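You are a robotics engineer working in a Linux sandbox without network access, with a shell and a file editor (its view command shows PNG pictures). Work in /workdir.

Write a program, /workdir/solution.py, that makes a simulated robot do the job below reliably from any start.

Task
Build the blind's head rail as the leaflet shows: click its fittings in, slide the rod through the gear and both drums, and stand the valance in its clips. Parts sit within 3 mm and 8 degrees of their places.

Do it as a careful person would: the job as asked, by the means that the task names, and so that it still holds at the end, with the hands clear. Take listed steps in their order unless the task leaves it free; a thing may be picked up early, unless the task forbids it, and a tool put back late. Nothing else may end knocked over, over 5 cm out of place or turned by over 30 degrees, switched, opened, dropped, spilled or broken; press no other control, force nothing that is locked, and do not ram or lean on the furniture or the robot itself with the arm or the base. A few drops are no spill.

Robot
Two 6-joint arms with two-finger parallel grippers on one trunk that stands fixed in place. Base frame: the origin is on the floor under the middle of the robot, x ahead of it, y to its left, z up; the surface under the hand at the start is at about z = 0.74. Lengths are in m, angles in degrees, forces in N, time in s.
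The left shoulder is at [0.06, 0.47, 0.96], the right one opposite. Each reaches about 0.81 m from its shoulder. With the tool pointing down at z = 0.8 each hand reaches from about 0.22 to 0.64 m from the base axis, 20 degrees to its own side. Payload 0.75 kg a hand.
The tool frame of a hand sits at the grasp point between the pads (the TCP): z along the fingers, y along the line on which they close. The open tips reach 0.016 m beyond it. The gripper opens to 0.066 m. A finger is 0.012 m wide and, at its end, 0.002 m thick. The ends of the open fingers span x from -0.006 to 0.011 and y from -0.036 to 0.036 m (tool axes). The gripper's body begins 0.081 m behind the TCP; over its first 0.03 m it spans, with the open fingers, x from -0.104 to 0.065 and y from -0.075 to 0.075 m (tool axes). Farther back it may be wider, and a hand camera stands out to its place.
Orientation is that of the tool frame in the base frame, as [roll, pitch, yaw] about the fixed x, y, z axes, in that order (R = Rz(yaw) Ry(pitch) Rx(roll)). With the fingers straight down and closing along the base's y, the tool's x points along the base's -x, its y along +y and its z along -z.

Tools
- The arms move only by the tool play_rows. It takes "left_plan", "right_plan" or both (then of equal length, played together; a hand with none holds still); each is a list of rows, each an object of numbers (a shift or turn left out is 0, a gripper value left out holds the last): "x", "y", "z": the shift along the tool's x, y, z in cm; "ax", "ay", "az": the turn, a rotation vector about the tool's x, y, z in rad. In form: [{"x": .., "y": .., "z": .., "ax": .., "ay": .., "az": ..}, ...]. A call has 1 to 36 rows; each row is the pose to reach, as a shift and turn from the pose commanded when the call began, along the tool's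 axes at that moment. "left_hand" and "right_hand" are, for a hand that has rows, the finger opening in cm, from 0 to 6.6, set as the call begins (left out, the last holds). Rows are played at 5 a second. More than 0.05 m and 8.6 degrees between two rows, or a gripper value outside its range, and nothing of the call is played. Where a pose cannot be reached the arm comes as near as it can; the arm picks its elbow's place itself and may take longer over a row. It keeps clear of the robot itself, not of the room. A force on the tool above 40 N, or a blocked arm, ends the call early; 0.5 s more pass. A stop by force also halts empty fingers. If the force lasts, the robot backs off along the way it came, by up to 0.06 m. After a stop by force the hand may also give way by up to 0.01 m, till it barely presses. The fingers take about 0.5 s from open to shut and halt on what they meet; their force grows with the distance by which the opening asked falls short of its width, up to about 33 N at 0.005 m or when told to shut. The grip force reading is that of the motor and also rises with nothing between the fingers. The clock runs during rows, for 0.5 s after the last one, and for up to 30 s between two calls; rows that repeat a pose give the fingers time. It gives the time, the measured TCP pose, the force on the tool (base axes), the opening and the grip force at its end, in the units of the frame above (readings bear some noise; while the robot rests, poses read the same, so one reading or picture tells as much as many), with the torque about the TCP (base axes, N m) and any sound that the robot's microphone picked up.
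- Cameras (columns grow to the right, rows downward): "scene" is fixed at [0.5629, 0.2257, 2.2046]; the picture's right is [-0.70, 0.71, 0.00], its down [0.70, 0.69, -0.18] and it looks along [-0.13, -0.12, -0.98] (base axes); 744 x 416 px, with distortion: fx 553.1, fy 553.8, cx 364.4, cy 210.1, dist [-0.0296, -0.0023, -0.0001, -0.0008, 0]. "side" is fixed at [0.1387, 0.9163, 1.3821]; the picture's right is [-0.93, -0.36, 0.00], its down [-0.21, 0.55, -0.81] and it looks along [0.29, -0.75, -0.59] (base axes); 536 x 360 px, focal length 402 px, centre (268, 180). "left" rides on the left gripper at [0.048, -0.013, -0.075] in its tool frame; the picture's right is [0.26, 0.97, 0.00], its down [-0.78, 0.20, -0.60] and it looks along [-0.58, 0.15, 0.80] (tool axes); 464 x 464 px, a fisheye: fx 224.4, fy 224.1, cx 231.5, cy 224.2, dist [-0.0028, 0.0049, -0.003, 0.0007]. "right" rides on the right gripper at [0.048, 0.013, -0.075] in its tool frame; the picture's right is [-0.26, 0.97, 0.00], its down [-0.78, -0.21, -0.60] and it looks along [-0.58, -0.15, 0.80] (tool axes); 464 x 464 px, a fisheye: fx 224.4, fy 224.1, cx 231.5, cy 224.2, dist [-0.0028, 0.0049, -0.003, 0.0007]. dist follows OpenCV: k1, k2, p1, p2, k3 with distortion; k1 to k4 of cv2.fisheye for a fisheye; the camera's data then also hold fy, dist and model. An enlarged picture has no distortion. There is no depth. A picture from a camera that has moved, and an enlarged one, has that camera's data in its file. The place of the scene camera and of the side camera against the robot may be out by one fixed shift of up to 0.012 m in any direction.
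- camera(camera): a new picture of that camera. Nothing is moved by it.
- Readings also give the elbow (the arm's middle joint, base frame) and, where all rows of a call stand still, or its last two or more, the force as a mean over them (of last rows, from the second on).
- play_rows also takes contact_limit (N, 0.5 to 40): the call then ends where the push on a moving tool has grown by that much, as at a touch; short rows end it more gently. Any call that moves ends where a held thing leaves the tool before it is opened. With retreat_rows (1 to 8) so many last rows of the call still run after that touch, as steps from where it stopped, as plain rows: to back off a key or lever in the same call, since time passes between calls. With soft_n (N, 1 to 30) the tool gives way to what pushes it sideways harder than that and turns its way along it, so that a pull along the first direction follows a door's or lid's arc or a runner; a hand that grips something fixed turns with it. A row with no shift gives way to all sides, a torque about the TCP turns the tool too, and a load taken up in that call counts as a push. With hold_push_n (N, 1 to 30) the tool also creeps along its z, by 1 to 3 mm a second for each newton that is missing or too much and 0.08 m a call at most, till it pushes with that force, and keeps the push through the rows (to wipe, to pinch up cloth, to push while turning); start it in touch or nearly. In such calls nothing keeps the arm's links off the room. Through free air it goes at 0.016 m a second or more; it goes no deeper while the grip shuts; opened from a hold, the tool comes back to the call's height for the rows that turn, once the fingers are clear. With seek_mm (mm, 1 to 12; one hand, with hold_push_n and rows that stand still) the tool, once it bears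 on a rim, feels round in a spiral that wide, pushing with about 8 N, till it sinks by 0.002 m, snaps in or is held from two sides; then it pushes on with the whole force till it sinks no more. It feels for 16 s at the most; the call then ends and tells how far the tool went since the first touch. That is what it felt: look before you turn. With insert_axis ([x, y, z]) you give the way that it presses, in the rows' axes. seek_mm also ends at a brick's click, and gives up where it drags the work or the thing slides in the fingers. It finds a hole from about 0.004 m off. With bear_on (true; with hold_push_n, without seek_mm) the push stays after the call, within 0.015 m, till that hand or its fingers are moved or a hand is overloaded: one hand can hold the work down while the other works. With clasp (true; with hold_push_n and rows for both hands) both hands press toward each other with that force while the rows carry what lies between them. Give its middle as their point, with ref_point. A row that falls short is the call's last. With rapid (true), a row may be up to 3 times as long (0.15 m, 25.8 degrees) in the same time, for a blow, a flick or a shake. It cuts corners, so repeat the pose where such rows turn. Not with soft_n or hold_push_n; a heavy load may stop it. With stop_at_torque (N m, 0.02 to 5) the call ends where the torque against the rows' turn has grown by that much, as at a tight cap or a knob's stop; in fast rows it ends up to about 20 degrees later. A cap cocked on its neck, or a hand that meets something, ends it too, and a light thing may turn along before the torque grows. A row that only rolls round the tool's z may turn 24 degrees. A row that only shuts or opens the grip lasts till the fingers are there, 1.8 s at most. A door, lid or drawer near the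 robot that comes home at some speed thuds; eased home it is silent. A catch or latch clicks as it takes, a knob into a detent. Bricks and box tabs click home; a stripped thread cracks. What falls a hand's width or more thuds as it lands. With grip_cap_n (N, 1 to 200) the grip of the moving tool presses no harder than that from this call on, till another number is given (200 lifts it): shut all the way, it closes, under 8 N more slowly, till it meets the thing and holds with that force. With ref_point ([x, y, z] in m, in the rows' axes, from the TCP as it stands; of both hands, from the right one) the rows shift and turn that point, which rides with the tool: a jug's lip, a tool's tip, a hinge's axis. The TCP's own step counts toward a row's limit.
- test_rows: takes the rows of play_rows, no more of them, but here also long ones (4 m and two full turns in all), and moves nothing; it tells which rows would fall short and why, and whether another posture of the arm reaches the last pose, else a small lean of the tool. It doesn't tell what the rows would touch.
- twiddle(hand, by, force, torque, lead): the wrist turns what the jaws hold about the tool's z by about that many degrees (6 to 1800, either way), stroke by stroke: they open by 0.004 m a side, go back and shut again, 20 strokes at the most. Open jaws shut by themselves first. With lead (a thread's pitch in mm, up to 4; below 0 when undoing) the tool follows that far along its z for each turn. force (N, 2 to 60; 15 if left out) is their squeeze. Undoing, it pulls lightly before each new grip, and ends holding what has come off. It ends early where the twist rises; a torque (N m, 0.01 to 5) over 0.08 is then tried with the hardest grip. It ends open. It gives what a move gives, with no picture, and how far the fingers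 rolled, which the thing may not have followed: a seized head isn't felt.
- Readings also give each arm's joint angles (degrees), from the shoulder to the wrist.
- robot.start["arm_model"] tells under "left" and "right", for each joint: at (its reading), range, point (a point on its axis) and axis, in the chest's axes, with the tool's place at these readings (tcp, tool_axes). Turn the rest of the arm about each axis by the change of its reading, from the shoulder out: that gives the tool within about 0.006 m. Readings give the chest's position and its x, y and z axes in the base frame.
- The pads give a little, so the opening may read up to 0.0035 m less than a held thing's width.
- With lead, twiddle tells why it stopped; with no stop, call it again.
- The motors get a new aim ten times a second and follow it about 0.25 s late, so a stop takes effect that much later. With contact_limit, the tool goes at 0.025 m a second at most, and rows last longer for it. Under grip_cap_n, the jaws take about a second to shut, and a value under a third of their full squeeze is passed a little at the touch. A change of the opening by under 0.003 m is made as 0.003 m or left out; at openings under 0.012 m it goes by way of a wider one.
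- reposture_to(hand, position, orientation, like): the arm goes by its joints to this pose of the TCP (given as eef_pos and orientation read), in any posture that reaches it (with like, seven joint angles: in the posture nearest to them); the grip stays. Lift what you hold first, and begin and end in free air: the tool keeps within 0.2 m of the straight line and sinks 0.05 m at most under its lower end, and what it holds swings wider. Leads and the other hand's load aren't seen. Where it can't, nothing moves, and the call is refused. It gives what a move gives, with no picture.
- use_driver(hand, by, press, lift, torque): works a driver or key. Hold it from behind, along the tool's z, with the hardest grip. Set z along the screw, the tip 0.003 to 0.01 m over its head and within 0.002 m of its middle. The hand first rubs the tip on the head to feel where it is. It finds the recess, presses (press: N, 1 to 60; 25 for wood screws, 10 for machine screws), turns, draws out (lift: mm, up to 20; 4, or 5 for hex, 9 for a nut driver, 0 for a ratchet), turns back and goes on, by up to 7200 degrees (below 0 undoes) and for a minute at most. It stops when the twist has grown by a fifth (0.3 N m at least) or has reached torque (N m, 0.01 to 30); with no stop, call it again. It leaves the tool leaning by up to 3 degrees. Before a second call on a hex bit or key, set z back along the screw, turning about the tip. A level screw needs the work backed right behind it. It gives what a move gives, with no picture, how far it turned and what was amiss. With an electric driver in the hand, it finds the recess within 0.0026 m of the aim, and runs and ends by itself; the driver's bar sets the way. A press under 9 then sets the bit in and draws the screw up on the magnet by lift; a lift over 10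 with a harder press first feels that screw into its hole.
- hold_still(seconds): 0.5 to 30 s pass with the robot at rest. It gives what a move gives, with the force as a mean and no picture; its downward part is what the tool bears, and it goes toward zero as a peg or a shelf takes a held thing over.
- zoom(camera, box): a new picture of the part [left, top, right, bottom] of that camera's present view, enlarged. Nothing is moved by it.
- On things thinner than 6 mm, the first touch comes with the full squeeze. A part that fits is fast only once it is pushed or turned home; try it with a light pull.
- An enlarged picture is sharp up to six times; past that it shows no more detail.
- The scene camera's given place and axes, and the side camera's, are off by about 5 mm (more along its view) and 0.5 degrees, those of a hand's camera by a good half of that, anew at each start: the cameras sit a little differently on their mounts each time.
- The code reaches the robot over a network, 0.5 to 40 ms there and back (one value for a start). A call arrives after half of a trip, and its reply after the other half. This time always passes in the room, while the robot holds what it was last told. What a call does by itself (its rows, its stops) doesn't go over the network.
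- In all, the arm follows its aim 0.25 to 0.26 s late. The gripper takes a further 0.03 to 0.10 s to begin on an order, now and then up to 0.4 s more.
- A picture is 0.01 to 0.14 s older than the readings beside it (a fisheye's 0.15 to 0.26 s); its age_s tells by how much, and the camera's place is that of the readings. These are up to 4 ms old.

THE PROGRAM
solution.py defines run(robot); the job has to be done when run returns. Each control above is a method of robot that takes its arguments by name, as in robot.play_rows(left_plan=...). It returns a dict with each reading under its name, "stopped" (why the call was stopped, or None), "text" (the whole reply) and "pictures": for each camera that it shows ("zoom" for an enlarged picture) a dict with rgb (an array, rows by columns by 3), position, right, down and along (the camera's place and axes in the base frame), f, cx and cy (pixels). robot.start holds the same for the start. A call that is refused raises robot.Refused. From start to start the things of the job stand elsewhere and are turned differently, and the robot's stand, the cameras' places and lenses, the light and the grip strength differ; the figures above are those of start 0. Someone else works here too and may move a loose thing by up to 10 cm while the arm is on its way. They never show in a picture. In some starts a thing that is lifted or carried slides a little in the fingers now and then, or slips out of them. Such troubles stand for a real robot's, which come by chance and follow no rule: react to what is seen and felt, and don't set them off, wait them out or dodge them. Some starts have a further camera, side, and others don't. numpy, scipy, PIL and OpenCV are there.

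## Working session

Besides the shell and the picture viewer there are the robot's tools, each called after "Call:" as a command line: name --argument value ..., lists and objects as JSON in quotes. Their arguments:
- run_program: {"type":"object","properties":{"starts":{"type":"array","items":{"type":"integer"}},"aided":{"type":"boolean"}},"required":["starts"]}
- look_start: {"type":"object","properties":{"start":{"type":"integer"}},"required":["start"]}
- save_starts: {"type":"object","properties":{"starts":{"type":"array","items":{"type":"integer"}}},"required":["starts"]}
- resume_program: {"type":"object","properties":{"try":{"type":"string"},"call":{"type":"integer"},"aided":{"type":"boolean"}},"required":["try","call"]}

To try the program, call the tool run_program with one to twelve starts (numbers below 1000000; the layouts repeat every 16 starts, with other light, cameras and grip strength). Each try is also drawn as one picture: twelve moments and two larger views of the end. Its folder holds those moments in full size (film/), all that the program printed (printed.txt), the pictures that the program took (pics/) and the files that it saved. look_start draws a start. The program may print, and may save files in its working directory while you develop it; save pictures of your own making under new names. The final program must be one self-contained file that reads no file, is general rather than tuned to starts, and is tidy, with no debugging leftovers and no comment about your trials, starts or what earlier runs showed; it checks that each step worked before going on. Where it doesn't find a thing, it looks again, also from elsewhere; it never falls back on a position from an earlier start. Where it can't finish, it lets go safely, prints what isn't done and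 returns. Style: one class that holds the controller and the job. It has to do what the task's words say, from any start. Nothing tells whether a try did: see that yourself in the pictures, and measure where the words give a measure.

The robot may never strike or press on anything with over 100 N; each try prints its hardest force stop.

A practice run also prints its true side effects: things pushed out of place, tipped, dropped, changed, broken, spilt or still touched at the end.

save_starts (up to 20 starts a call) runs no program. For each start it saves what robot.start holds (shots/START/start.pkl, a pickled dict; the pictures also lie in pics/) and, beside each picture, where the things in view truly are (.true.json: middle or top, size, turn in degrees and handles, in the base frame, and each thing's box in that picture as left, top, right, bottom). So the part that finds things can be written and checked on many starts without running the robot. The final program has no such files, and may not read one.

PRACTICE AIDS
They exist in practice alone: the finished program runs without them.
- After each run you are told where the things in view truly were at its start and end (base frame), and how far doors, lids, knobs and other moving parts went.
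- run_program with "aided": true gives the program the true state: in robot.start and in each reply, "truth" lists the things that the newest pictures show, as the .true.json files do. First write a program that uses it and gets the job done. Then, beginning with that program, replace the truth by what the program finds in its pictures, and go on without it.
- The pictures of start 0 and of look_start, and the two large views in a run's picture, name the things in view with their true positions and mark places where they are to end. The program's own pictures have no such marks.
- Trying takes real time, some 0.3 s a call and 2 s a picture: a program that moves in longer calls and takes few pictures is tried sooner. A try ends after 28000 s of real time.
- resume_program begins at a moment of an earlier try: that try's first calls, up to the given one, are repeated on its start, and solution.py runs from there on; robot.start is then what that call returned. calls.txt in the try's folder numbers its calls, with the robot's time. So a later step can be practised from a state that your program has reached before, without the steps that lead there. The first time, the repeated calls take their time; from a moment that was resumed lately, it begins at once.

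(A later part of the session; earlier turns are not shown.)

```bash
cd /workdir && wc -l src/* && cat src/r_job.py
```

```text
   213 src/a_geom.py
   220 src/b_fit.py
    84 src/c_arm.py
   256 src/d_shapes.py
   186 src/e_find.py
   161 src/m_class.py
   175 src/n_know.py
   182 src/o_see.py
   194 src/p_plan.py
   133 src/q_moves.py
   275 src/r_job.py
    86 src/y_run.py
  2165 total

    # ------------------------------------------------------------ lowering parts into the rail

    def seats(self, step):
        """The poses in the room that count as this step's seat."""
        yaws = (0,) if step.kind in (CLIP, VALANCE) else (0, 180)
        return [self.place(self.rail) @ shift(z=DRUM_DROP * (step.kind is DRUM)) @ step.seat @ turn(Z, yaw) @ turn(X, roll)
                for yaw in yaws for roll in (range(-15, 16, 5) if step.kind.rolls else [0])]

    def offset(self, thing, base, seat):
        """How far the thing's middle is from this seat on the base, in mm along the base's axes."""
        centre = thing.kind.body.centre
        return (apply(self.relative(thing, base), centre) - apply(seat, centre)) / MM

    def click_home(self, arm, thing, base, seat):
        """Presses the held thing down ever harder till it clicks.

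        An end plate looks alike either way up but clicks only one way, so one that is down in silence is upside down.
        """
        clicks = self.clicks
        for force in (22, 30, 36):
            self.bear_down(arm, force, self.middle_of(thing))
            self.ease(arm)
            if self.clicks > clicks:
                return
        if thing.kind is PLATE and self.offset(thing, base, seat)[2] < 1.5:
            thing.frame, arm.way_back.frame = (frame @ PLATE.twins[1] for frame in (thing.frame, arm.way_back.frame))
            self.loosen(base, (2, 2, 0, 0, 0, 0.5))
            raise RuntimeError('it does not click this way up')

    def insert(self, thing, leg, base, gates, clicks=False):
        """Lowers the held thing onto the base gate by gate. Where it catches, it is lifted, measured anew and tried again."""
        arm, seat, before = leg.arm, inverse(self.place(base)) @ leg.frame, self.clicks

        def goal(along, aside, height):
            return self.place(base) @ shift(along, aside * np.sign(seat[1, 1]), height) @ seat @ inverse(thing.frame)

        def passes(height, aside, feel, last):
            self.glide(arm, goal(feel[0], feel[1] + aside, height + 5), 8 * MM, thing.frame[:3, 3])
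            self.check_hold(arm)
            self.look(arm, [thing, base], None if thing.kind.long else self.middle_of(thing) - 0.015 * Z)
            self.sink(arm, goal(feel[0], feel[1] + aside, -1 if last else height - 6), 3 * MM, thing.frame[:3, 3])
            if not (last or aside) and self.offset(thing, base, seat)[2] > height - 2.5:
                self.trace(arm, [goal(feel[0], across, height - 6) for across in SWEEP], thing.frame[:3, 3])
            reached = self.offset(thing, base, seat)[2]
            if not (last and clicks):
                return reached < (3 if last else height - 2.5)
            if reached < 6 and self.clicks == before:
                self.click_home(arm, thing, base, seat)
            return reached < 6 and self.clicks > before

        self.go_to(arm, goal(0, gates[0][1], 0))
        if not self.look(arm, [base, thing])[0]:
            raise RuntimeError(f'the {base.kind.name} is not where it was')
        for gate in gates:
            for feel in FEELERS:
                if passes(*gate, 1.2 * np.array(feel), gate is gates[-1]):
                    break
                self.loosen(base, (1, 1, 0, 0, 0, 0.2))
                self.loosen(thing, (1, 0.1, 1, 0.5, 0.1 / thing.kind.body.radius, 0.5), TIP[:3, 3])
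            else:
                raise RuntimeError(f'the {thing.kind.name} does not go in')
        self.let_go(arm, leg.release)
        self.loosen(base, (0.5, 0.5, 0, 0, 0, 0.15))
        seat = shift(z=-DRUM_DROP * (thing.kind is DRUM)) @ seat
        self.restate(thing, base, seat, (1, 0.5, 0.5, 1, 0.3, 0.2) if thing.kind.long else (1, 1, 1.5, 2, 2, 2))
        self.rise(arm)
        return self.look(arm, [base, thing], None if thing.kind.long else self.middle_of(thing))[1]

    def bring(self, thing, leg, goals):
        """Takes the thing leg by leg until it is held for the last one, and gives that leg."""
        for _ in range(14):
            if thing.parent not in self.arms:
                self.pick(thing, leg)
            elif leg.final:
                return leg
            elif leg.hangs:
                self.insert(thing, leg, self.thing_of(BOARD), FIN_GATES)
            else:
                self.put_down(thing, leg)
            if self.disturbed:
                self.survey()
            leg = self.next_leg(thing, goals())
            if leg is None:
                break
        raise RuntimeError(f'no way was found to bring the {thing.kind.name} on')

    def make_room(self, thing, goals):
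        """Puts the loose things that stand in this one's way aside, until there is a way."""
        blockers, sweep = self.in_the_way(thing, goals)
        for other in blockers:
            places = self.places_aside(other, sweep)
            leg = self.next_leg(other, places) if places else None
            if leg:
                self.put_down(other, self.bring(other, leg, lambda: places))
                if self.next_leg(thing, goals):
                    return

    def choose(self, step):
        """The loose thing that is easiest to bring to this step's seat, and the first leg of its way."""
        loose = [thing for thing in self.things if thing.kind is step.kind and thing.step is None]
        for remedy in (lambda thing: thing.lost and self.search(thing), self.search,
                       lambda thing: self.make_room(thing, self.seats(step))):
            for thing in loose:
                remedy(thing)
            ways = [(thing, self.next_leg(thing, self.seats(step))) for thing in loose if not thing.lost]
            if any(leg for _, leg in ways):
                return min((way for way in ways if way[1]), key=lambda way: way[1].cost)
        raise RuntimeError(f'no way was found to bring {step.name} to its place')

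    def fit_part(self, step):
        """Brings a part to its seat. A click tells that it is home; of those that don't click, a last look does."""
        thing, leg = self.choose(step)
        shown = self.insert(thing, self.bring(thing, leg, lambda: self.seats(step)), self.rail, step.gates, step.clicks)
        if thing.kind is VALANCE:
            thing.lost = not self.watch_end(thing)
        elif not (step.clicks or shown):
            thing.lost = not self.look(self.hover_over(self.middle_of(thing)), [self.rail, thing], self.middle_of(thing))[1]
        if not step.clicks and (thing.lost or np.linalg.norm(self.offset(thing, self.rail, step.seat)) > 2.2):
            raise RuntimeError(f'{step.name} is not in its place')
        thing.step = step

    # ------------------------------------------------------------ the rod

    def rod_tip(self, rod):
        """How far along the rail the rod's front end is, in mm."""
        return apply(self.relative(rod, self.rail), ROD_TIP * MM * X)[0] / MM

    def easiest(self, arm, ways, but=()):
        """The index of the easiest of these ways for the shut hand; a way is a list of poses that it goes through."""
        costs, obstacles = self.posture_cost(arm, ways).sum(1), self.obstacles(but)
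        for k in np.argsort(costs):
            if np.isfinite(costs[k]) and min(hand_room(shift(z=4) @ tool, 0, obstacles) for tool in ways[k]) > 2 * MM:
                return k
        raise RuntimeError(f'the {arm.name} hand finds no room at the rail')

    def press(self, arm, tools, force):
        """Comes down on the rail with shut fingers, in the easiest of these poses on it, and stays there with this force."""
        tool = tools[self.easiest(arm, self.place(self.rail) @ tools[:, None])]
        self.go_to(arm, self.place(self.rail) @ tool, alone=False)
        self.locate_rail(arm)
        self.glide(arm, shift(z=15) @ self.place(self.rail) @ tool, opening=0)
        self.sink(arm, shift(z=-1) @ self.place(self.rail) @ tool, 4 * MM)
        self.bear_down(arm, force, apply(self.place(arm), TIP[:3, 3]))

    def hold_rail(self, arm):
        """Holds the light rail down on the table, so that the rod doesn't drag it along."""
        if not arm.bearing:
            self.press(arm, RAIL_HOLDS, 15)

    def locate_rail(self, arm):
        """Measures the rail anew, with the parts in it, which show best how far it has slid lengthwise."""
        self.loosen(self.rail, (1.5, 4, 0, 0, 0, 0.3))
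        if not self.look(arm, [self.rail], more=5)[0]:
            self.rail.lost = True
            raise RuntimeError('the head rail is not where it was')

    def slide(self, arm, tip, feel=(0, 0), step=6 * MM):
        """Moves the held rod along the holes' axis until its front end is this far along the rail. Gives how far it got."""
        rod = arm.held
        roll = rotvec(self.relative(rod, self.rail)[:3, :3])[0] / DEG
        self.glide(arm, self.place(self.rail) @ shift(tip - ROD_TIP, feel[0], ROD_AXIS + feel[1]) @ turn(X, roll) @ inverse(rod.frame),
                   step, apply(rod.frame, ROD_TIP * MM * X))
        return self.rod_tip(rod)

    def watch_rod(self, arm):
        """Measures the held rod against the rail. The fingers hide its front end, so the other hand looks too."""
        rod = arm.held
        self.loosen(self.rail, (0.5, 1.5, 0, 0, 0, 0.15))
        self.loosen(rod, (0.3, 0.1, 0.3, 0.1, 0.3, 0.2), TIP[:3, 3])
        self.look(arm, [rod, self.rail])
        self.look(self.other(arm), [rod, self.rail], apply(self.place(rod), (0.15, 0, 0)))

    @staticmethod
    def creep(advance, hole, until):
        """Feels the rod into a drum and on, in short steps: a hard push on a rod that sticks would unlatch the fittings."""
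        reached = advance(hole - 4, (0, 0))
        for feel in 1.7 * np.array(FEELERS * 3):
            if reached < hole + 3:
                advance(hole - 10, feel)
                reached = hole - 1
            while True:
                before, reached = reached, advance(min(reached + 10, until), feel)
                if reached > until - 7:
                    return
                if reached < before + 4.5:
                    break
        raise RuntimeError('the tilt rod sticks at a drum')

    def thread(self, arm):
        """Slides the held rod through the gear under the other hand's eye, then through the left drum with the rail held."""
        rod, (gear, drum, _) = arm.held, HOLES
        for feel in 2 * np.array(FEELERS):
            self.slide(arm, gear - 10)
            self.watch_rod(arm)
            for tip in (gear - 4, gear + 12):
                self.slide(arm, tip, feel, 3 * MM)
            self.watch_rod(arm)
            if self.rod_tip(rod) > gear + 6:
                break
        else:
            raise RuntimeError('the tilt rod catches at the gear')
        self.slide(arm, drum - 15)
        self.watch_rod(arm)
        self.hold_rail(self.other(arm))
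        self.creep(lambda tip, feel: self.slide(arm, tip, feel, 4 * MM), drum,
                   gear - 20 + ROD_TIP - (inverse(rod.frame) @ TIP)[0, 3] / MM)

    def start_rod(self, rod):
        """Takes the rod and slides it in from the left till the fingers are at the gear. If that fails, it is drawn out again."""
        if rod.lost:
            self.search(rod)
        lined_up = self.place(self.rail) @ shift(HOLES[0] - 15 - ROD_TIP, 0, ROD_AXIS)
        leg = self.plan(rod, [lined_up @ turn(X, roll) for roll in range(-45, 46, 15)])
        if leg is None:
            raise RuntimeError('no way was found to bring the tilt rod to the gear')
        self.pick(rod, leg)
        arm, other = leg.arm, self.other(leg.arm)
        self.go_to(arm, leg.frame @ inverse(rod.frame))
        self.go_to(other, self.viewpoint(other, apply(self.place(self.rail), (-0.2, 0, 0))), alone=False)
        self.locate_rail(other)
        self.check_hold(arm)
        self.look(other, [rod, self.rail])
        try:
            self.slide(arm, HOLES[0] - 15)
            self.thread(arm)
        finally:
            tip = self.rod_tip(rod)
            if tip > HOLES[1] + 60:
                self.ease(arm)
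                self.let_go(arm, 0.02)
                self.restate(rod, self.rail, shift(tip - ROD_TIP, 0, ROD_AXIS), (2, 1, 1, 0, 1, 1))
            else:
                self.slide(arm, HOLES[0] - 15)

    def push_rod(self, rod, home):
        """Pushes the rod's rear end with shut fingers till its front end, beyond the right drum, stops at the cord lock.

        The soft arm falls behind its aim where the rod stops, and runs on to its aim if it has slipped past the rod.
        """
        arm, start = self.arms[0], self.rod_tip(rod) - 20

        def behind(tip, aside=0.0, up=0.0):
            return self.place(self.rail) @ shift(tip - 2 * ROD_TIP, aside, ROD_AXIS + up)

        def push(tip, feel=(0, 0)):
            self.glide(arm, behind(tip, *feel) @ way, 4 * MM)
            return (inverse(behind(0)) @ self.place(arm) @ inverse(way))[0, 3] / MM

        way = ROD_PUSHES[self.easiest(arm, np.array([behind(start), behind(home)]) @ ROD_PUSHES[:, None], [rod])]
        self.hold_rail(self.other(arm))
        self.go_to(arm, behind(start) @ way, alone=False)
        self.look(arm, [rod, self.rail])
        aside = apply(self.relative(rod, self.rail), -ROD_TIP * MM * X)[1] / MM
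        self.glide(arm, behind(start, aside, 20) @ way, opening=0)
        self.sink(arm, behind(start, aside) @ way, 5 * MM)
        push(start + 22, (aside, 0))
        self.creep(push, HOLES[2], HOLES[2] + 35)
        push(home - 20)
        self.look(arm, [self.rail, self.thing_of(GEAR)], more=0)
        reached = push(home + 5)
        push(reached - 10)
        self.rise(arm)
        if not home - 3 < reached < home + 2.5:
            raise RuntimeError('the tilt rod does not go all the way in')

    def fit_rod(self, step):
        rod = self.thing_of(ROD)
        if rod.parent is not self.rail:
            self.start_rod(rod)
        self.push_rod(rod, step.seat[0, 3] / MM + ROD_TIP)
        self.restate(rod, self.rail, step.seat, (1, 0.5, 0.5, 0, 0.2, 0.2))
        self.rise(self.arms[1])
        self.locate_rail(self.arms[0])
        rod.step = step
```

```bash
cd /workdir && ls runs/034_start71 && grep -n -E "^ *(17[5-9]|18[0-9]|19[0-9]|20[0-9]|21[0-9]|22[0-2]) " runs/034_start71/calls.log | cut -c1-260; sed -n 150,200p runs/034_start71/log.txt | cut -c1-200
```

```text
calls.log
calls.txt
ck_prep.pkl
ck_s10.pkl
ck_s9.pkl
film
film.png
log.txt
ov
pics
printed.txt
raw
solution.py
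 654.2 c277   sink 1 [-0.6  0.5  8.2] -> [ 0.6 -0.3  1.8 -0.1 -0.1 -0.2] 0.73
 655.5 c278   fingers 59.8 -> 59.8
 658.4 c279 PICK plat left w51 o66 tw0 legs2 cost3.1 [390.  390.  745.5] z [-3.  -5.3 -7.9]
 662.7 c281   look46 plat78[ 0.7 -0.1  0.2] boar66[ 0.1 -0.5  0.3] rail87
 669.9 c286   sink 4 [-1.5  0.1 12.1] -> [-0.7  0.5  1.  -0.5 -0.2 -0.3] 0.65
 671.2 c287   fingers 0.0 -> 49.9
 674.2 c289   look47 plat87[-0.8 -1.8 -1.6]
 674.2 c289   in hand [ 0.3 -0.1  2.8 -0.  -1.9 -0.5]
 674.2 c289 PUT plat [560. 610. 740.]
 681.1 c291   SHIFT plat held [ 0.7  0.1 -1.5 -0.3  4.8 -0.1]
 681.1 c291   look48 plat82[-0.   0.1 -0. ] drum67[ 0.9 -0.9 -0.9]
 685.3 c293   sink 1 [-0.1  0.1 10.2] -> [-0.1  0.3  2.1 -0.1 -0.1 -0.3] 0.94
 686.4 c294   fingers 65.9 -> 65.9
 688.9 c295 PICK plat left w11 o27 tw0 legs1 cost0.0 [560.  610.  758.3] z [ 1.1 -0.7 -9.9]
 693.8 c297   look49 plat64[-0.5  0.2  0.4] crad53[-0.5 -0.5  0.5]
 697.4 c299   sink 1 [-1.   0.1 19.5] -> [-1.  -0.3 -2.2  0.   0.2 -0.3] 0.66
 700.0 c301   fingers 0.0 -> 9.8
 702.9 c303   look50 plat65[-0.4 -0.  -0.2]
 702.9 c303   in hand [-0.3  0.1 -2.  -0.2  0.9  0.1]
 702.9 c303 INSERT plat on rail release26 z [ 1.1 -0.3 -9.9]
 722.1 c307   look51 rail64[-0.4  0.3 -1.4] plat51[-0.   0.1 -0. ] boar66 rest62 cove71
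 724.4 c309   look52 plat56[0.  0.  0.2] rail72[-0.3 -0.1  1.4] cove52
 728.9 c312   sink 3 [ 1.   0.4 11.2] -> [-0.6  1.3 -0.4  0.1 -0.1 -0.2] 0.78
 728.9 c312   offset [-1.1 -0.9 30.6] [ 0.   0.1 -0.2]
 728.9 c312   offset [-1.1 -0.9 30.6] [ 0.   0.1 -0.2]
 730.6 c314   look53 plat60[ 0. -0. -0.] rail72[ 0.1 -0.3 -0.3] cove50
 732.8 c315   sink 1 [-0.1  0.2 11.5] -> [ 0.5 -0.7  2.3 -0.1 -0.2 -0.2] 0.81
 732.8 c315   offset [0.5 0.7 1.3] [ 0.2 -0.  -0.2]
 734.7 c316   SOUND heard: snap
 734.7 c316   bear 22 [ 0.3  0.5 -1.1  0.1 -0.  -0.1]
 736.9 c318   fingers 25.8 -> 25.8
 739.5 c320   look54 rail73[ 0.7 -0.5  0.6] plat77[ 1.1 -0.5  1.1] cove59 rod45
 739.5 c320   seated True [212.9  -0.1   3.6] [ 0.7  0.2 -0.3]
 739.5 c320 CHECKPOINT s10 rail [460.  240.8 740. ]
 750.1 c322 DONE
 750.1 c322 real 1032.1029529571533 cpu 105.058397972
```

```bash
cd /workdir && cat runs/034_start76/log.txt | cut -c1-200 | grep -v -E "offset|sink|fingers [0-9]" | head -150
```

```text
   1.4 c2 SURVEY
  21.5 c16   lost []
  40.0 c18   look1 rail58[11.5  0.7  7.2] boar66[  3.7 -10.1   0.7] vala92 crad53 rest51 crad61 gear63 rod80 clip46 drum53
  45.5 c20   look2 rail61[-3.1  0.8  0.6] rest45[-0.5 -0.1 -0.9] boar60 vala88 rod69 lock55 crad51 clip54 cove71 crad52
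  50.1 c22   look3 rail58[ 1.6  3.5 -1.3] vala72[ 1.8  4.2 -1.2] rest47 rod68 crad52 crad58 gear60 boar69 drum58 clip52
  56.3 c24   look4 vala93[ 1.   0.4 -0.6] rest55[ 1.1  0.2 -0.6] rail61 rod73 crad61 crad55 gear50 boar65 clip86 drum48
  62.0 c26   look5 rail64[ 1.3 -0.2  0.7] rest54[1.4 0.3 0.9] boar71 rod57 vala92 lock57 clip49 cove72 cove70 drum36
  84.0 c31   look6 rail57[ 9.4 -4.3 -0.4] vala57[11.2 -8.1 -1.5] rest55 rod77 lock68 cove71 cove69 plat63 clip76 plat77
  91.4 c33   look7 rail58[-2.1 -0.8 -0.6] boar62[-2.4 -1.6  0.4] rest53 lock57 rod86 cove72 cove75 clip66 vala92 plat57
  96.8 c35   look8 rail46[-1.7  1.4 -1.3] boar77[-1.9  0.8 -1.1] lock64 clip68 cove70 vala39 plat75 cove69 rest35 plat77
 103.0 c37   look9 rail65[ 0.4  0.2 -0.6] cove73[ 0.1 -0.   0.2] lock65 cove75 clip65 clip60 plat48 plat83
 108.6 c39   look10 rail57[-0.4  0.4  0.5] lock52[-0.1  0.1  0.3] cove75 clip68 cove69 clip62 plat64 plat83 boar72 vala67
 108.6 c39 RAIL at [470.6 160.7 740.1]
 128.7 c44   look11 rail69[-0.6 -0.2 -0.1] boar66[-0.3  0.1  0.2] rod85 vala92
 140.8 c52   look12 rail76[6.1 5.9 0.2] boar58[0.9 0.2 0.2] rod81 vala89
 140.8 c52 RAIL now [460.1 154.2 740.1]
 140.8 c52 CHECKPOINT prep rail [460.1 154.2 740.1]
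 140.8 c52 PICK plat right w51 o66 tw0 legs2 cost3.8 [555.5 -85.7 745.5] z [ 3.5  5.  -7.9]
 163.9 c57   look13 plat81[-0.3  1.2 -1.5] cove69[-0.5  0.3 -1.5] rail77 rod80
 172.2 c62   SHIFT plat held [-0.6 -0.5  0.1 -0.  -0.3  0.1]
 172.2 c62   look14 plat89[0.1 0.2 0.1]
 172.2 c62   in hand [-2.  -0.6  1.9  0.4  2.2  0.3]
 172.2 c62 PUT plat [370.  20. 740.]
 182.2 c65   look15 plat77[-0.1  0.1  0.1] rail57[ 1.1 -1.  -0.4] cove64 cove58
 190.3 c69 PICK plat left w11 o27 tw0 legs1 cost0.0 [370.   20.  758.3] z [ 0.  -1.3 -9.9]
 212.0 c74   look16 plat59[-1.4  2.1 -1.5] rail64[-1.1  0.5 -1.7] lock55 cove79
 221.6 c80   look17 plat63[-0.1  0.2  0.6]
 221.6 c80   in hand [ 0.4  0.1 -1.9 -0.1 -0.3  0.4]
 221.6 c80 INSERT plat on rail release26 z [-1.3 -0.  -9.9]
 227.4 c82   look18 rail71[0.7 0.4 0. ] plat60[ 0.  -0.  -0.1] crad62 crad68 gear60
 229.7 c84   look19 plat59[ 0.1  0.  -0.1] rail46[ 0.2 -0.1  0.7] clip74 crad57
 241.9 c91   SHIFT plat held [ 5.8  0.1 -1.  -0.3 18.3  0.2]
 241.9 c91   look20 plat60[-0.3 -0.   0.3] rail44[ 1.7  0.1 -0.2] clip75 crad47
 250.8 c97   SHIFT plat held [  8.2   0.2 -12.1  -0.4  25.7  -0.1]
 250.8 c97   look21 plat61[-0.1  0.   0.1] rail67[ 1.3 -1.2  0.2] clip75
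 261.8 c103   SHIFT rail  [ 9.7 -4.7 -0.  -0.  -0.  -0.8]
 261.8 c103   look22 plat10[0. 0. 0.] rail39[ 0.1 -0.  -0.1] clip55 vala12
 267.7 c107   SHIFT rail  [ 9.6 -0.2 -0.  -0.  -0.  -0.2]
 267.7 c107   look23 plat11[0. 0. 0.] rail63[-0.1 -0.1  0.1] clip62 vala24
 273.2 c111   SHIFT plat held [-2.5  0.3 -8.6  0.1 31.6  1. ]
 273.2 c111   SHIFT rail  [ 6.1 -2.2  0.  -0.   0.  -1.5]
 273.2 c111   look24 plat53[-0.8  0.1 -0.2] rail63[-0.  0.  0.] clip84 vala12
 283.5 c115 STOP stopped in row 26 (left hand): the arm was blocked (hand on something outside); the commanded pose is now the measured one
 284.2 c116 TROUBLE the left arm was stopped: stopped in row 26 (left hand): the arm was blocked (hand on something outside); the commanded pose is now the measured one
 288.3 c118 PUT plat [369.4  12.1 765.8]
 300.5 c121   SHIFT plat held [ 0.2 -0.5 -6.7  0.  17.7 -1.1]
 300.5 c121   look25 plat56[ 0. -0.  0.] lock53[-0.1  0.  -0.1] rail36 cove79
 310.8 c127 INSPECT plat [369.7  29.9 740. ]
 316.9 c129   look26 rail30[ 0.3 -0.3  0.8] lock46[-0.4  0.5  0.4] boar45
 316.9 c131   NOTE plat [370.   29.7 770. ] -> [283.  113.3 752.4] up [-1.   0.1  0.2] f0.44 c0.28 m1.9
 316.9 c132   look27 plat29[ 0.1 -0.1  0.3] rail33[-0.2  0.2  0.1] boar59 lock49
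 316.9 c132   -> False
 316.9 c132 SURVEY
 329.5 c144   NOTE rail [489.  145.8 761.3] -> [495.4 193.5 761.3] up [ 0. -0.  1.] f0.72 c0.86 m12.8
 329.5 c144   NOTE plat [283.2 113.3 752.4] -> [372.1  39.6 765.5] up [0. 1. 0.] f0.82 c0.63 m4.1
 329.5 c144   lost []
 329.5 c144 INSPECT plat [372.1  39.6 765.5]
 350.2 c147   look28 rail59[-0.7 -0.1  0.1] lock49[0.1 0.  0.3] boar46
 350.2 c149   NOTE plat [372.1  39.6 765.5] -> [297.6 145.9 760.7] up [0.2 0.1 1. ] f0.53 c0.27 m2.1
 350.2 c150   look29 plat50[ 0.   0.  -0.3] rail63[-0.1 -0.1  0.2] boar60 rest27
 350.2 c150   -> True
 350.2 c150 PICK plat left w11 o27 tw0 legs1 cost0.7 [297.7 146.2 760.1] z [-2.   0.5 -9.8]
 362.6 c152   SHIFT plat  [11.5 -3.7  1.  -0.7 -1.5  0.2]
 362.6 c152   look30 plat61[ 0.2 -0.8  1.1] boar53[-0.   0.1  0.3] drum51 clip92
 370.4 c157 TROUBLE the fingers missed the end plate
 374.1 c159 INSPECT plat [308.9 142.  740. ]
 379.9 c161   look31 rail50[ 1.   2.1 -0.4] boar64[ 1.7  2.3 -0.5] vala46
 379.9 c163   NOTE plat [308.9 141.8 762.1] -> [283.4 143.7 752.4] up [-1.   0.   0.1] f0.42 c0.35 m2.0
 379.9 c164   look32 plat52[ 1.  -0.6  1.6] rail50[ 0.5 -0.7 -0. ] boar61 cove49
 379.9 c164   -> True
 379.9 c164 PICK plat left w51 o66 tw0 legs2 cost2.6 [283.7 143.7 754.5] z [-5.3  0.1 -8.5]
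 389.7 c166   look33 plat31[ 1.7 -1.3 -0.8] boar59[ 1.5 -1.   0.9] clip56 drum59
 396.6 c170 TROUBLE the fingers missed the end plate
 400.6 c172 INSPECT plat [283.5 143.8 740. ]
 404.2 c174   look34 rail48[1.2 0.3 0.4] boar61[ 1.5  0.7 -0.1] lock30
 404.2 c176   -> False
 404.2 c176 SURVEY
 415.5 c188   NOTE plat [283.5 143.6 753.5] -> [372.2  39.3 765.5] up [0. 1. 0.] f0.83 c0.63 m4.1
 415.5 c188   lost []
 415.5 c188 INSPECT plat [372.2  39.3 765.5]
 435.6 c191   look35 rail58[-1.3  0.5  0.8] lock42[-1.3  0.7  0.9] boar47
 435.6 c193   NOTE plat [372.2  39.3 765.5] -> [300.2 137.  760. ] up [-0.2  0.1  1. ] f0.58 c0.31 m2.6
 435.6 c194   look36 plat46[-0.1 -0.1 -0.4] rail61[ 0.1  0.1 -0.5] boar59 rest27
 435.6 c194   -> True
 435.6 c194 PICK plat right w51 o66 tw0 legs3 cost4.6 [ 391.2 -142.1  745.5] z [  0.   0. -10.]
 467.6 c199   look37 plat74[ 0.8 -0.1  1.8] clip71[0.5 0.  1.8] rail67
 480.5 c208   look38 plat89[-0.3 -0.4 -0.6]
 480.5 c208   in hand [ 0.2 -0.1  1.  -0.   1.1  0. ]
 480.5 c208 PUT plat [306.8 -98.1 745.5]
 486.4 c210   look39 plat88[-0. -0.  0.] lock69[ 0.   0.7 -0. ] boar61 clip26
 495.1 c214 PICK plat left w51 o57 tw0 legs2 cost3.2 [310.  -80.  745.5] z [-1.1 -6.  -7.9]
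 517.8 c219   look40 plat79[-3.5 -0.8 -1.9] clip68[-3.8  0.4 -2. ] lock74 cove78
 529.6 c227   look41 plat86[ 0.2  0.3 -1.6]
 529.6 c227   in hand [-7.2 -0.1  4.7  0.2 -0.8 -0.2]
 529.6 c227 PUT plat [410. 120. 740.]
 540.9 c230   look42 plat89[0.  0.4 0.2] rail74[ 3.6 -0.9 -0.3] clip67 lock19
 552.1 c237 PICK plat left w11 o27 tw0 legs1 cost-0.0 [410.  120.  758.3] z [ -0.  -0. -10.]
 557.1 c239   look43 plat51[ 0.7 -1.5  0.2] rail65[ 0.7 -0.8  0.2] boar40 clip46
 567.6 c246   look44 plat60[ 0.3 -0.2  0.4]
 567.6 c246   in hand [-0.8  0.2 -1.2 -0.2  1.   0.2]
 567.6 c246 INSERT plat on rail release26 z [  0.2  -0.1 -10. ]
 577.6 c249   look45 rail69[-2.   0.5  0.3] plat63[ 0.1 -0.  -0.1] crad64 rest30 crad67
 579.9 c251   look46 plat56[ 0.1  0.  -0. ] rail54[0.4 0.  0.4] clip12 crad61 rest13
 586.4 c256   SHIFT plat held [ 4.2  0.  -1.7  0.  19.1  0.4]
 586.4 c256   look47 plat58[0. 0. 0.] rail50[0.7 0.1 0.1] clip9 rod13 rest9
 594.3 c261   look48 plat15[-0. -0.  0.] rail66[ 4.8 -0.7  0.5] clip7 rod10 rest2
 602.3 c267   look49 plat15[0. 0. 0.] rail69[ 4.2 -0.4  0. ] clip7 rod11 rest5
 607.8 c271   look50 plat18[-0. -0.  0.] rail68[ 3.8 -0.4  0. ] clip5 rod14 vala32
 615.5 c277   look51 plat17[ 0.  0. -0.] rail70[ 4.1 -0.3  0.3] rod17 clip11 vala8
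 620.8 c281   look52 plat15[0. 0. 0.] rail69[ 3.8 -0.8  0.2] rod13 vala4 clip2
 625.9 c284 TROUBLE the end plate does not go in
 629.7 c286 PUT plat [409.5 120.1 740. ]
 636.7 c288   look53 plat12[-0. -0.  0.] boar76[ 1.  -1.6 -1.4] clip60 cove24
 645.0 c292 SURVEY
 654.3 c304   NOTE rail [511.9 190.5 761.3] -> [520.5 189.8 761.3] up [ 0. -0.  1.] f0.75 c0.85 m13.8
 654.3 c304   NOTE rest [579.9 210.8 752.9] -> [606.9 209.7 752.9] up [0. 0. 1.] f0.51 c0.64 m7.5
 654.3 c304   NOTE plat [409.5 120.1 758.3] -> [423.6 120.1 758.4] up [-0. -0.  1.] f0.83 c0.64 m4.7
 654.3 c304   NOTE plat [300.2 135.9 759.9] -> [372.2  39.2 765.5] up [0. 1. 0.] f0.83 c0.63 m4.1
 654.3 c304   lost []
 654.3 c304 PICK plat left w11 o27 tw0 legs1 cost-0.0 [423.6 120.1 758.4] z [ -0.   0. -10.]
 674.4 c307   look54 plat56[0.4 2.3 0.8] rail67[-2.1  1.5  1. ] boar42 clip66
 682.4 c312   look55 plat64[-4.5 -0.9 -0.1]
 682.4 c312   in hand [-4.8  0.1 -0.6  0.   0.9 -0.1]
 682.4 c312 INSERT plat on rail release26 z [  0.2  -0.  -10. ]
 692.5 c315   look56 rail72[-0.7 -1.  -0. ] plat65[ 0.1 -0.  -0.1] crad63 rod75 rest84
 694.8 c317   look57 plat64[ 0.1  0.  -0. ] rail63[-1.1  0.2 -0.5] vala84
 698.8 c320   look58 plat61[0. 0. 0.] rail70[-1.1  0.  -0.1]
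 706.2 c325   bear 22 [ 0.1  0.3 -0.8  0.  -0.1 -0. ]
 709.0 c327   SOUND heard: snap
 709.0 c327   bear 30 [-0.2  0.1 -1.6  0.  -0.  -0. ]
 713.8 c331   look59 rail64[-0.9  0.4  0.3] plat65[-1.8 -0.   0.2] clip12 vala89
 713.8 c331   seated True [-212.4    0.2    3.1] [  0.2   0.5 179.4]
 713.8 c331 CHECKPOINT s9 rail [517.3 190.2 740.1]
 713.8 c331 PICK plat left w11 o21 tw0 legs1 cost2.2 [372.1  39.2 765.5] z [-0.1 -7.1 -7.1]
 720.5 c333   look60 plat71[-3.7  0.6 -0.7] lock62[-3.2  0.7 -0.8] rail74 cove64
 728.8 c338   look61 plat69[-0.6  0.5  0.1]
 728.8 c338   in hand [-0.2  0.1  0.1 -0.8 -0.7  0.7]
 728.8 c338 INSERT plat on rail release20 z [ 6.9 -1.2 -7.2]
 734.7 c340   look62 rail65[-1.1 -0.8 -0.4] plat77[ 0.2 -0.1 -0.1] vala50 rest57 rod54
 737.0 c342   look63 plat78[ 0.1 -0.   0. ] rail69[0.6 0.4 0.6] vala64 rod62 rest61
 742.1 c346   look64 plat66[-0.  0.  0.] rail65[ 0.3 -0.  -0.3] vala68
 746.5 c348   bear 22 [-0.2 -0.1 -0.7 -0.1 -0.1 -0.4]
 749.5 c350   bear 30 [-0.1  0.1 -0.7  0.2  0.  -0.5]
 752.5 c352   bear 36 [ 0.1  0.2 -0.6  0.1  0.  -0.4]
 753.9 c353 TROUBLE it does not click this way up
 757.9 c355 PUT plat [371.7  58.  765.5]
 763.6 c357   look65 plat66[0.  0.1 0.1] lock62[-0.3 -0.3  0.4] rail82 cove65
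 771.8 c361 SURVEY
 781.0 c373   lost []
 781.0 c373 PICK plat right w11 o27 tw0 legs1 cost2.3 [371.5  39.6 765.5] z [ 0.1  7.9 -6.1]
```

```bash
cd /workdir && cat src/p_plan.py src/c_arm.py
```

```text
    # ------------------------------------------------------------ planning

    def obstacles(self, but=()):
        return [(thing.kind.body, self.place(thing)) for thing in self.things
                if thing not in but and not thing.lost] + [(PLATFORM, np.eye(4))]

    def posture_cost(self, arm, tools):
        """What it costs to bring the tool to these poses from above."""
        lean = np.arccos(np.clip(-tools[..., 2, 2], -1, 1)) / (45 * DEG)
        return (np.maximum(*(strain(arm.chain, self.joints_for(arm, shift(z=up) @ tools)) for up in (0, 70)))
                + 0.6 * lean ** 2 + 12 * np.maximum(lean - 1.25, 0)
                + np.where(np.abs(tools[..., 2, 1]) < 0.36, 8 * tools[..., 2, 1] ** 2, np.inf))

    def ill_luck(self, tools):
        """What it costs to bring the tool to poses like those in which something has gone wrong."""
        return sum(2.0 * (np.abs((tools - tool) @ TIP * (1, 1, 1, 30)).max((-1, -2)) < 0.2) for tool in self.mishaps)

    @staticmethod
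    def opening_for(tool, width, obstacles, own, least):
        """The best opening with which to come down around a thing or to leave it, and what its tightness costs."""
        shut, best = hand_room(tool, width, obstacles), (np.inf, width)
        for slack in (16 * MM, 10 * MM, 6 * MM, 3.5 * MM):
            opening = min(max(width + slack, 0.0125), OPEN)
            if shut > 0.3 * MM and slack >= least:
                room = min(shut, hand_room(tool, opening, obstacles))
                around = min(hand_room(shift(z=up) @ tool, opening, [own]) for up in (0, 8, 16))
                if min(room, around) > 0.3 * MM:
                    tight = (max(1 - room / (4 * MM), 0) ** 2 * 1.5 + max(1 - around / least, 0) ** 2)
                    best = min(best, (tight - slack, opening))
        return best

    def table_grid(self, step):
        """Points just above the table, as far as it is known from what stood on it."""
        edges = ConvexHull(self.table_marks[self.table_marks[:, 2] < TABLE + 0.01, :2]).equations
        grid = box(np.arange(*WORK_AREA[:2], step), np.arange(*WORK_AREA[2:], step), (TABLE + 0.003,))
        return grid[(grid[:, :2] @ edges[:, :2].T + edges[:, 2]).max(1) < -0.03]

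    def free_spots(self, thing, most=24):
        """Places on the table where there is room to put this small thing down."""
        others, grid, spots = self.obstacles([thing]), self.table_grid(0.01), []
        room = np.minimum(clearance(grid, others, 0.08), clearance(grid + 0.015 * Z, others, 0.08))
        room -= thing.kind.body.radius + 0.004
        while len(spots) < most and room.max() > 0:
            spots.append(grid[np.argmax(room - 0.01 * np.linalg.norm(grid - self.place(self.rail)[:3, 3], axis=1) - (room <= 0))])
            room[np.linalg.norm(grid - spots[-1], axis=1) < 0.05] = -1
        return np.array(spots).reshape(-1, 3) * (1, 1, 0) + TABLE * Z

    def stations(self, thing):
        """Poses in which the thing can wait for a new grip: one list for each of its rests, then those on the board's fin."""
        spots, board = self.free_spots(thing), self.thing_of(BOARD)
        lying = [[pose(spot) @ turn(Z, yaw) @ rest for spot in spots for yaw in range(0, 360, 20)]
                 for rest in thing.kind.rests[:thing.kind.steady]]
        hanging = [self.place(board) @ frame for frame in ON_FIN if thing.kind is CLIP and not board.lost]
        others = self.obstacles([thing, board])
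        return [*lying, [frame for frame in hanging if clearance(apply(frame, thing.kind.body.corners), others).min() > 0.008]]

    def ways_to_hold(self, thing, rough):
        """The thing's tools, widths, costs and twists: of its proper grips, then of twisted ones or of the one it is in."""
        ways = [thing.kind.grips]
        if thing.parent in self.arms:
            twist = np.cross(Y, thing.frame[:3, np.argmax(np.abs(thing.frame[1, :3]))])
            ways.append(Record(tools=[inverse(thing.frame)], widths=[thing.parent.gripped], costs=[0], twists=[twist]))
        elif rough:
            more = twisted(thing.kind.grips)
            near = np.isfinite([self.posture_cost(arm, self.place(thing) @ more.tools) for arm in self.arms]).any(0)
            ways.append(Record(**{key: values[near] for key, values in vars(more).items()}))
        return [np.concatenate([getattr(way, key) for way in ways]) for key in ('tools', 'widths', 'costs', 'twists')]

    def plan(self, thing, goals, detours=False, rough=False):
        """The first leg of the cheapest way to bring the thing into one of these poses, or None.

        With detours, a way may put the thing down a few times, to turn it over or to pass it to the other hand.
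        A hold is an arm with a grip at a station, which is a pose of the thing; station 0 is where the thing is now.
        """
        kind, holder = thing.kind, thing.parent if thing.parent in self.arms else None
        tools, widths, costs, twists = self.ways_to_hold(thing, rough)
        square = np.linalg.norm(twists, axis=1) < (20 if kind.long else 7.5) * DEG
        groups = [[self.place(thing)], goals, *(self.stations(thing) if detours else [[]])]
        stations, holds, first = np.array([frame for frames in groups for frame in frames]), [], 0
        for frames in filter(len, groups):
            room = np.array([[hand_room(frames[0] @ tool, width, [], care) for care in (1, 2.5)] for tool, width in zip(tools, widths)])
            room[-1] += bool(holder) * DROP
            usable = np.flatnonzero((room[:, 0] > MM) & (square | (frames is not goals and frames is not groups[-1])))
            extra = costs / 2 + np.maximum(-room[:, 1], 0) / (4 * MM) + 0.5 * (frames is groups[-1])
            poses = np.array(frames)[:, None] @ tools[usable]
            for side, arm in enumerate(self.arms):
                cost = self.posture_cost(arm, poses) + self.ill_luck(poses) + extra[usable]
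                at, grip = np.nonzero(np.isfinite(cost))
                holds.append(np.array([first + at, 2 * usable[grip] + side, cost[at, grip]]))
            first += len(frames)
        holds = np.hstack(holds)
        if holder:
            holds = np.column_stack([(0, 2 * len(tools) - 2 + self.arms.index(holder), 0), holds[:, holds[0] > 0]])
        at, grip, cost = holds[0].astype(int), holds[1].astype(int), holds[2]
        final, hangs = (at > 0) & (at <= len(goals)), at >= len(stations) - len(groups[-1])
        obstacles, openings = self.obstacles([thing]), {0: None} if holder else {}

        def examine(k):
            frame, way = stations[at[k]], grip[k] // 2
            if holder and way == len(tools) - 1 and frame[2, 3] < TABLE + 0.06:
                frame = pose(np.clip(1.5 * MM - hand_room(frame @ tools[way], widths[way], []), 0, DROP) * Z) @ frame
            tight, openings[k] = self.opening_for(frame @ tools[way], widths[way], obstacles, (kind.body, frame),
                                                  (3 if final[k] else 5) * MM)
            cost[k] += tight

        def cheapest(values, keys):
            return np.flatnonzero(keys)[np.argmin(values[keys])]

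        for k in np.flatnonzero(at <= len(goals))[bool(holder):] if detours else ():
            examine(k)
        for _ in range(2000):
            taken, legs = np.where(at == 0, cost, np.inf), []
            for _ in range(4 if detours else 1):
                by_grip, by_station = np.full(2 * len(tools), np.inf), np.full(len(stations), np.inf)
                np.minimum.at(by_grip, grip, taken)
                put = by_grip[grip] + cost
                legs.append((taken, put))
                np.minimum.at(by_station, at, np.where(at > len(goals), put, np.inf))
                taken = by_station[at] + cost + 1.5
            totals = [put[final].min(initial=np.inf) for _, put in legs]
            if not np.isfinite(min(totals)):
                return None
            way, ends = [], final
            for taken, put in legs[np.argmin(totals)::-1]:
                way.insert(0, cheapest(put, ends))
                way.insert(0, cheapest(taken, grip == grip[way[0]]))
                ends = at == at[way[0]]
            fresh = [k for k in way if k not in openings]
            if not fresh:
                (pick, put), used = way[:2], grip[way[0]] // 2
                return Record(arm=self.arms[grip[pick] % 2], grip=tools[used], width=widths[used], twist=twists[used],
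                              opening=openings[pick], frame=stations[at[put]], release=openings[put], final=final[put],
                              hangs=hangs[put], cost=min(totals), legs=len(way) // 2,
                              sweep=np.vstack([hand_points(stations[at[k]] @ tools[grip[k] // 2], openings[k] or 0) for k in way]))
            for k in set(fresh):
                examine(k)
        return None

    def next_leg(self, thing, goals):
        direct = self.plan(thing, goals)
        if direct and direct.cost < 2.5:
            return direct
        return self.plan(thing, goals, True) or (None if thing.parent in self.arms else self.plan(thing, goals, True, True))

    def in_the_way(self, thing, goals):
        """The loose things that keep this one from its goals, and the points that the hand would sweep without them."""
        loose = [other for other in self.things if other.kind in (*FITTINGS, VALANCE) and other.step is None
                 and other is not thing and not other.lost]
        for other in loose:
            other.lost = True
        leg = self.next_leg(thing, goals)
        for other in loose:
            other.lost = False
        if leg is None:
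            return [], None
        rooms = [clearance(leg.sweep, [(other.kind.body, self.place(other))], 0.03).min() for other in loose]
        return [loose[k] for k in np.argsort(rooms) if rooms[k] < 0.025], leg.sweep

    def places_aside(self, thing, sweep):
        """Poses on the table in which this loose thing is out of the hand's sweep."""
        if thing.kind is VALANCE:
            return self.standing_places(thing)
        rest = max(thing.kind.rests[:thing.kind.steady], key=lambda rest: rest[2, :3] @ self.place(thing)[2, :3])
        return [pose(spot) @ turn(Z, yaw) @ rest for spot in self.free_spots(thing, 60) for yaw in range(0, 360, 20)
                if np.linalg.norm((sweep - spot)[:, :2], axis=1).min() > 0.05]

    def rail_move(self):
        """A short way along the table that brings the rail's seats better within reach, or None if none is needed."""
        rail, others = self.place(self.rail), self.obstacles([self.rail])
        seats = apply(rail, [step.seat[:3, 3] for step in STEPS if step.kind in (GEAR, LOCK, CRADLE)])
        outline = apply(rail, box(np.linspace(-0.222, 0.222, 75), (-0.028, -0.014, 0, 0.014, 0.028), (0.004,)))

        def stretch(move):
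            reach = np.min([np.linalg.norm((seats + move - arm.chain.shoulder)[:, :2], axis=1) for arm in self.arms], axis=0)
            return np.linalg.norm(np.maximum(reach - 0.6, 0)) + 0.1 * np.linalg.norm(move)

        def rooms(move):
            return np.array([clearance(outline + move, [other], 0.022).min() for other in others])

        here = np.zeros(3)
        for move in sorted(box(np.arange(-0.04, 0.001, 0.004), np.arange(-0.04, 0.041, 0.004), (0,)), key=stretch):
            if stretch(move) < stretch(here) - 0.012 and np.linalg.norm(move) <= 0.04 and (rooms(move) > rooms(here) - MM).all():
                return move
        return None

    def standing_places(self, valance):
        """Poses in which the valance stands free on the table, as far from other things as can be."""
        others, grid = self.obstacles([valance]), self.table_grid(0.02)
        line = box(np.linspace(-0.225, 0.225, 31), (0,), (0.003, 0.03, 0.05))
        frames = [pose((x, y, TABLE)) @ turn(Z, yaw) for x, y, _ in grid for yaw in range(0, 180, 15)]
        frames = [frame for frame in frames if np.isfinite(self.posture_cost(self.arms[0], frame @ shift(z=45) @ DOWN))]
        rooms = [clearance(apply(frame, line), others, 0.07).min() for frame in frames]
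        return [frames[k] for k in np.argsort(rooms)[::-1][:40] if rooms[k] > max(max(rooms) - 0.015, 0.015)]


# ---------------------------------------------------------------- the arms: turning base, shoulder, elbow, ball wrist

USED_JOINTS = [0, 1, 3, 4, 5, 6]
FRICTION = np.array([0.30, 0.58, 0.40, 0.10, 0.10, 0.35]) * DEG     # how far a moving joint trails its aim
GIVE = np.array([1.33, 0.21, 0.24, 0.90, 0.45, 5.00]) * DEG         # how far a joint yields to 1 N m
DOWN = pose(axes=np.diag([-1.0, 1.0, -1.0]))


def arm_chain(model, chest):
    """An arm's measures, with joint angles that count in the same sense on both sides."""
    points, side = np.array(model['point']), math.copysign(1, model['axis'][0][2])
    signs, upper = np.array([side, 1, 1, side, 1, side]), points[3] - points[1]
    limits = np.array(model['range'])[USED_JOINTS] * signs[:, None] * DEG
    return Record(signs=signs, shoulder=np.asarray(chest) + points[1], upper=np.linalg.norm(upper),
                  fore=np.linalg.norm(points[5] - points[3]), hand=np.linalg.norm(model['tcp'] - points[5]),
                  kink=math.atan2(upper @ np.cross(model['axis'][1], Z), upper[2]) - model['at'][1] * DEG,
                  low=limits.min(1), high=limits.max(1))


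def spin_y(angle):
    c, s = math.cos(angle), math.sin(angle)
    return np.array([[c, 0, s], [0, 1, 0], [-s, 0, c]])


def spin_z(angle):
    c, s = math.cos(angle), math.sin(angle)
    return np.array([[c, -s, 0], [s, c, 0], [0, 0, 1]])


def links(chain, q):
    """The tool's pose, and for each joint its axis and a point on it."""
    base = spin_z(q[0])
    elbow = chain.shoulder + (base @ spin_y(q[1] + chain.kink))[:, 2] * chain.upper
    fore = base @ spin_y(q[1] + q[2])
    wrist = elbow + fore[:, 2] * chain.fore
    rolled = fore @ spin_z(q[3])
    tool = rolled @ spin_y(q[4]) @ spin_z(q[5])
    axes = np.array([Z, base[:, 1], base[:, 1], fore[:, 2], rolled[:, 1], tool[:, 2]])
    points = np.array([chain.shoulder, chain.shoulder, elbow, wrist, wrist, wrist])
    return pose(wrist + tool[:, 2] * chain.hand, tool), axes, points


def forward(chain, q):
    return links(chain, q)[0]


def joint_rates(chain, q, point):
    """How each joint nudges a frame at this point that rides on the tool."""
    _, axes, points = links(chain, q)
    return np.vstack([np.cross(axes, point - points).T, axes.T])


def solve_joints(chain, tools):
    """The joints for tool poses, elbow up and wrist bent down, limits aside. Out of reach, the arm is stretched."""
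    x, y, z = np.moveaxis(tools[..., :3, 3] - tools[..., :3, 2] * chain.hand - chain.shoulder, -1, 0)
    bend = np.arccos(np.clip((x * x + y * y + z * z - chain.upper ** 2 - chain.fore ** 2) / (2 * chain.upper * chain.fore), -1, 1))
    swing = np.arctan2(y, x)
    lean = np.arctan2(np.hypot(x, y), z) - np.arctan2(np.sin(bend), chain.upper / chain.fore + np.cos(bend))
    (c0, c1), (s0, s1) = np.cos([swing, lean + bend])[..., None], np.sin([swing, lean + bend])[..., None]
    out, up = c0 * tools[..., 0, :3] + s0 * tools[..., 1, :3], tools[..., 2, :3]
    u, v, w = c1 * out - s1 * up, c0 * tools[..., 1, :3] - s0 * tools[..., 0, :3], s1 * out + c1 * up
    return np.stack([swing, lean - chain.kink, bend + chain.kink, np.arctan2(v[..., 2], u[..., 2]),
                     np.arccos(np.clip(w[..., 2], -1, 1)), np.arctan2(w[..., 1], -w[..., 0])], -1)


def strain(chain, q):
    """How awkward these postures are; infinite for those that leave no room to correct."""
    low, high = chain.low + 8 * DEG, chain.high - 8 * DEG
    low[[0, 2, 4]], high[:2] = (-100 * DEG, 16 * DEG + chain.kink, 13 * DEG), (100 * DEG, chain.high[1] - 2.5 * DEG)
    spare = np.minimum(q - low, high - q).min(-1)
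    return np.where(spare > 0, np.maximum(1 - spare / (22 * DEG), 0) ** 2 + np.maximum(1 - spare / (4 * DEG), 0), np.inf)


def sag(chain, q):
    """How far the arm's own weight bends each joint past its aim."""
    tool, axes, points = links(chain, q)
    shoulder, _, elbow, wrist = points[:4]
    hand = wrist + 0.105 * tool[:3, 2] - 0.007 * tool[:3, 0]
    weights = np.array([[0, 0, 0], [5.6, 5.0, 4.9], [0, 5.0, 4.9], [0, 0, 4.9], [0, 0, 4.9], [0, 0, 4.9]])
    centres = np.array([shoulder + 0.67 * (elbow - shoulder), elbow + 0.62 * (wrist - elbow), hand])
    levers = weights @ centres - weights.sum(1, keepdims=True) * points
    return GIVE * (axes[:, 1] * levers[:, 0] - axes[:, 0] * levers[:, 1])
```

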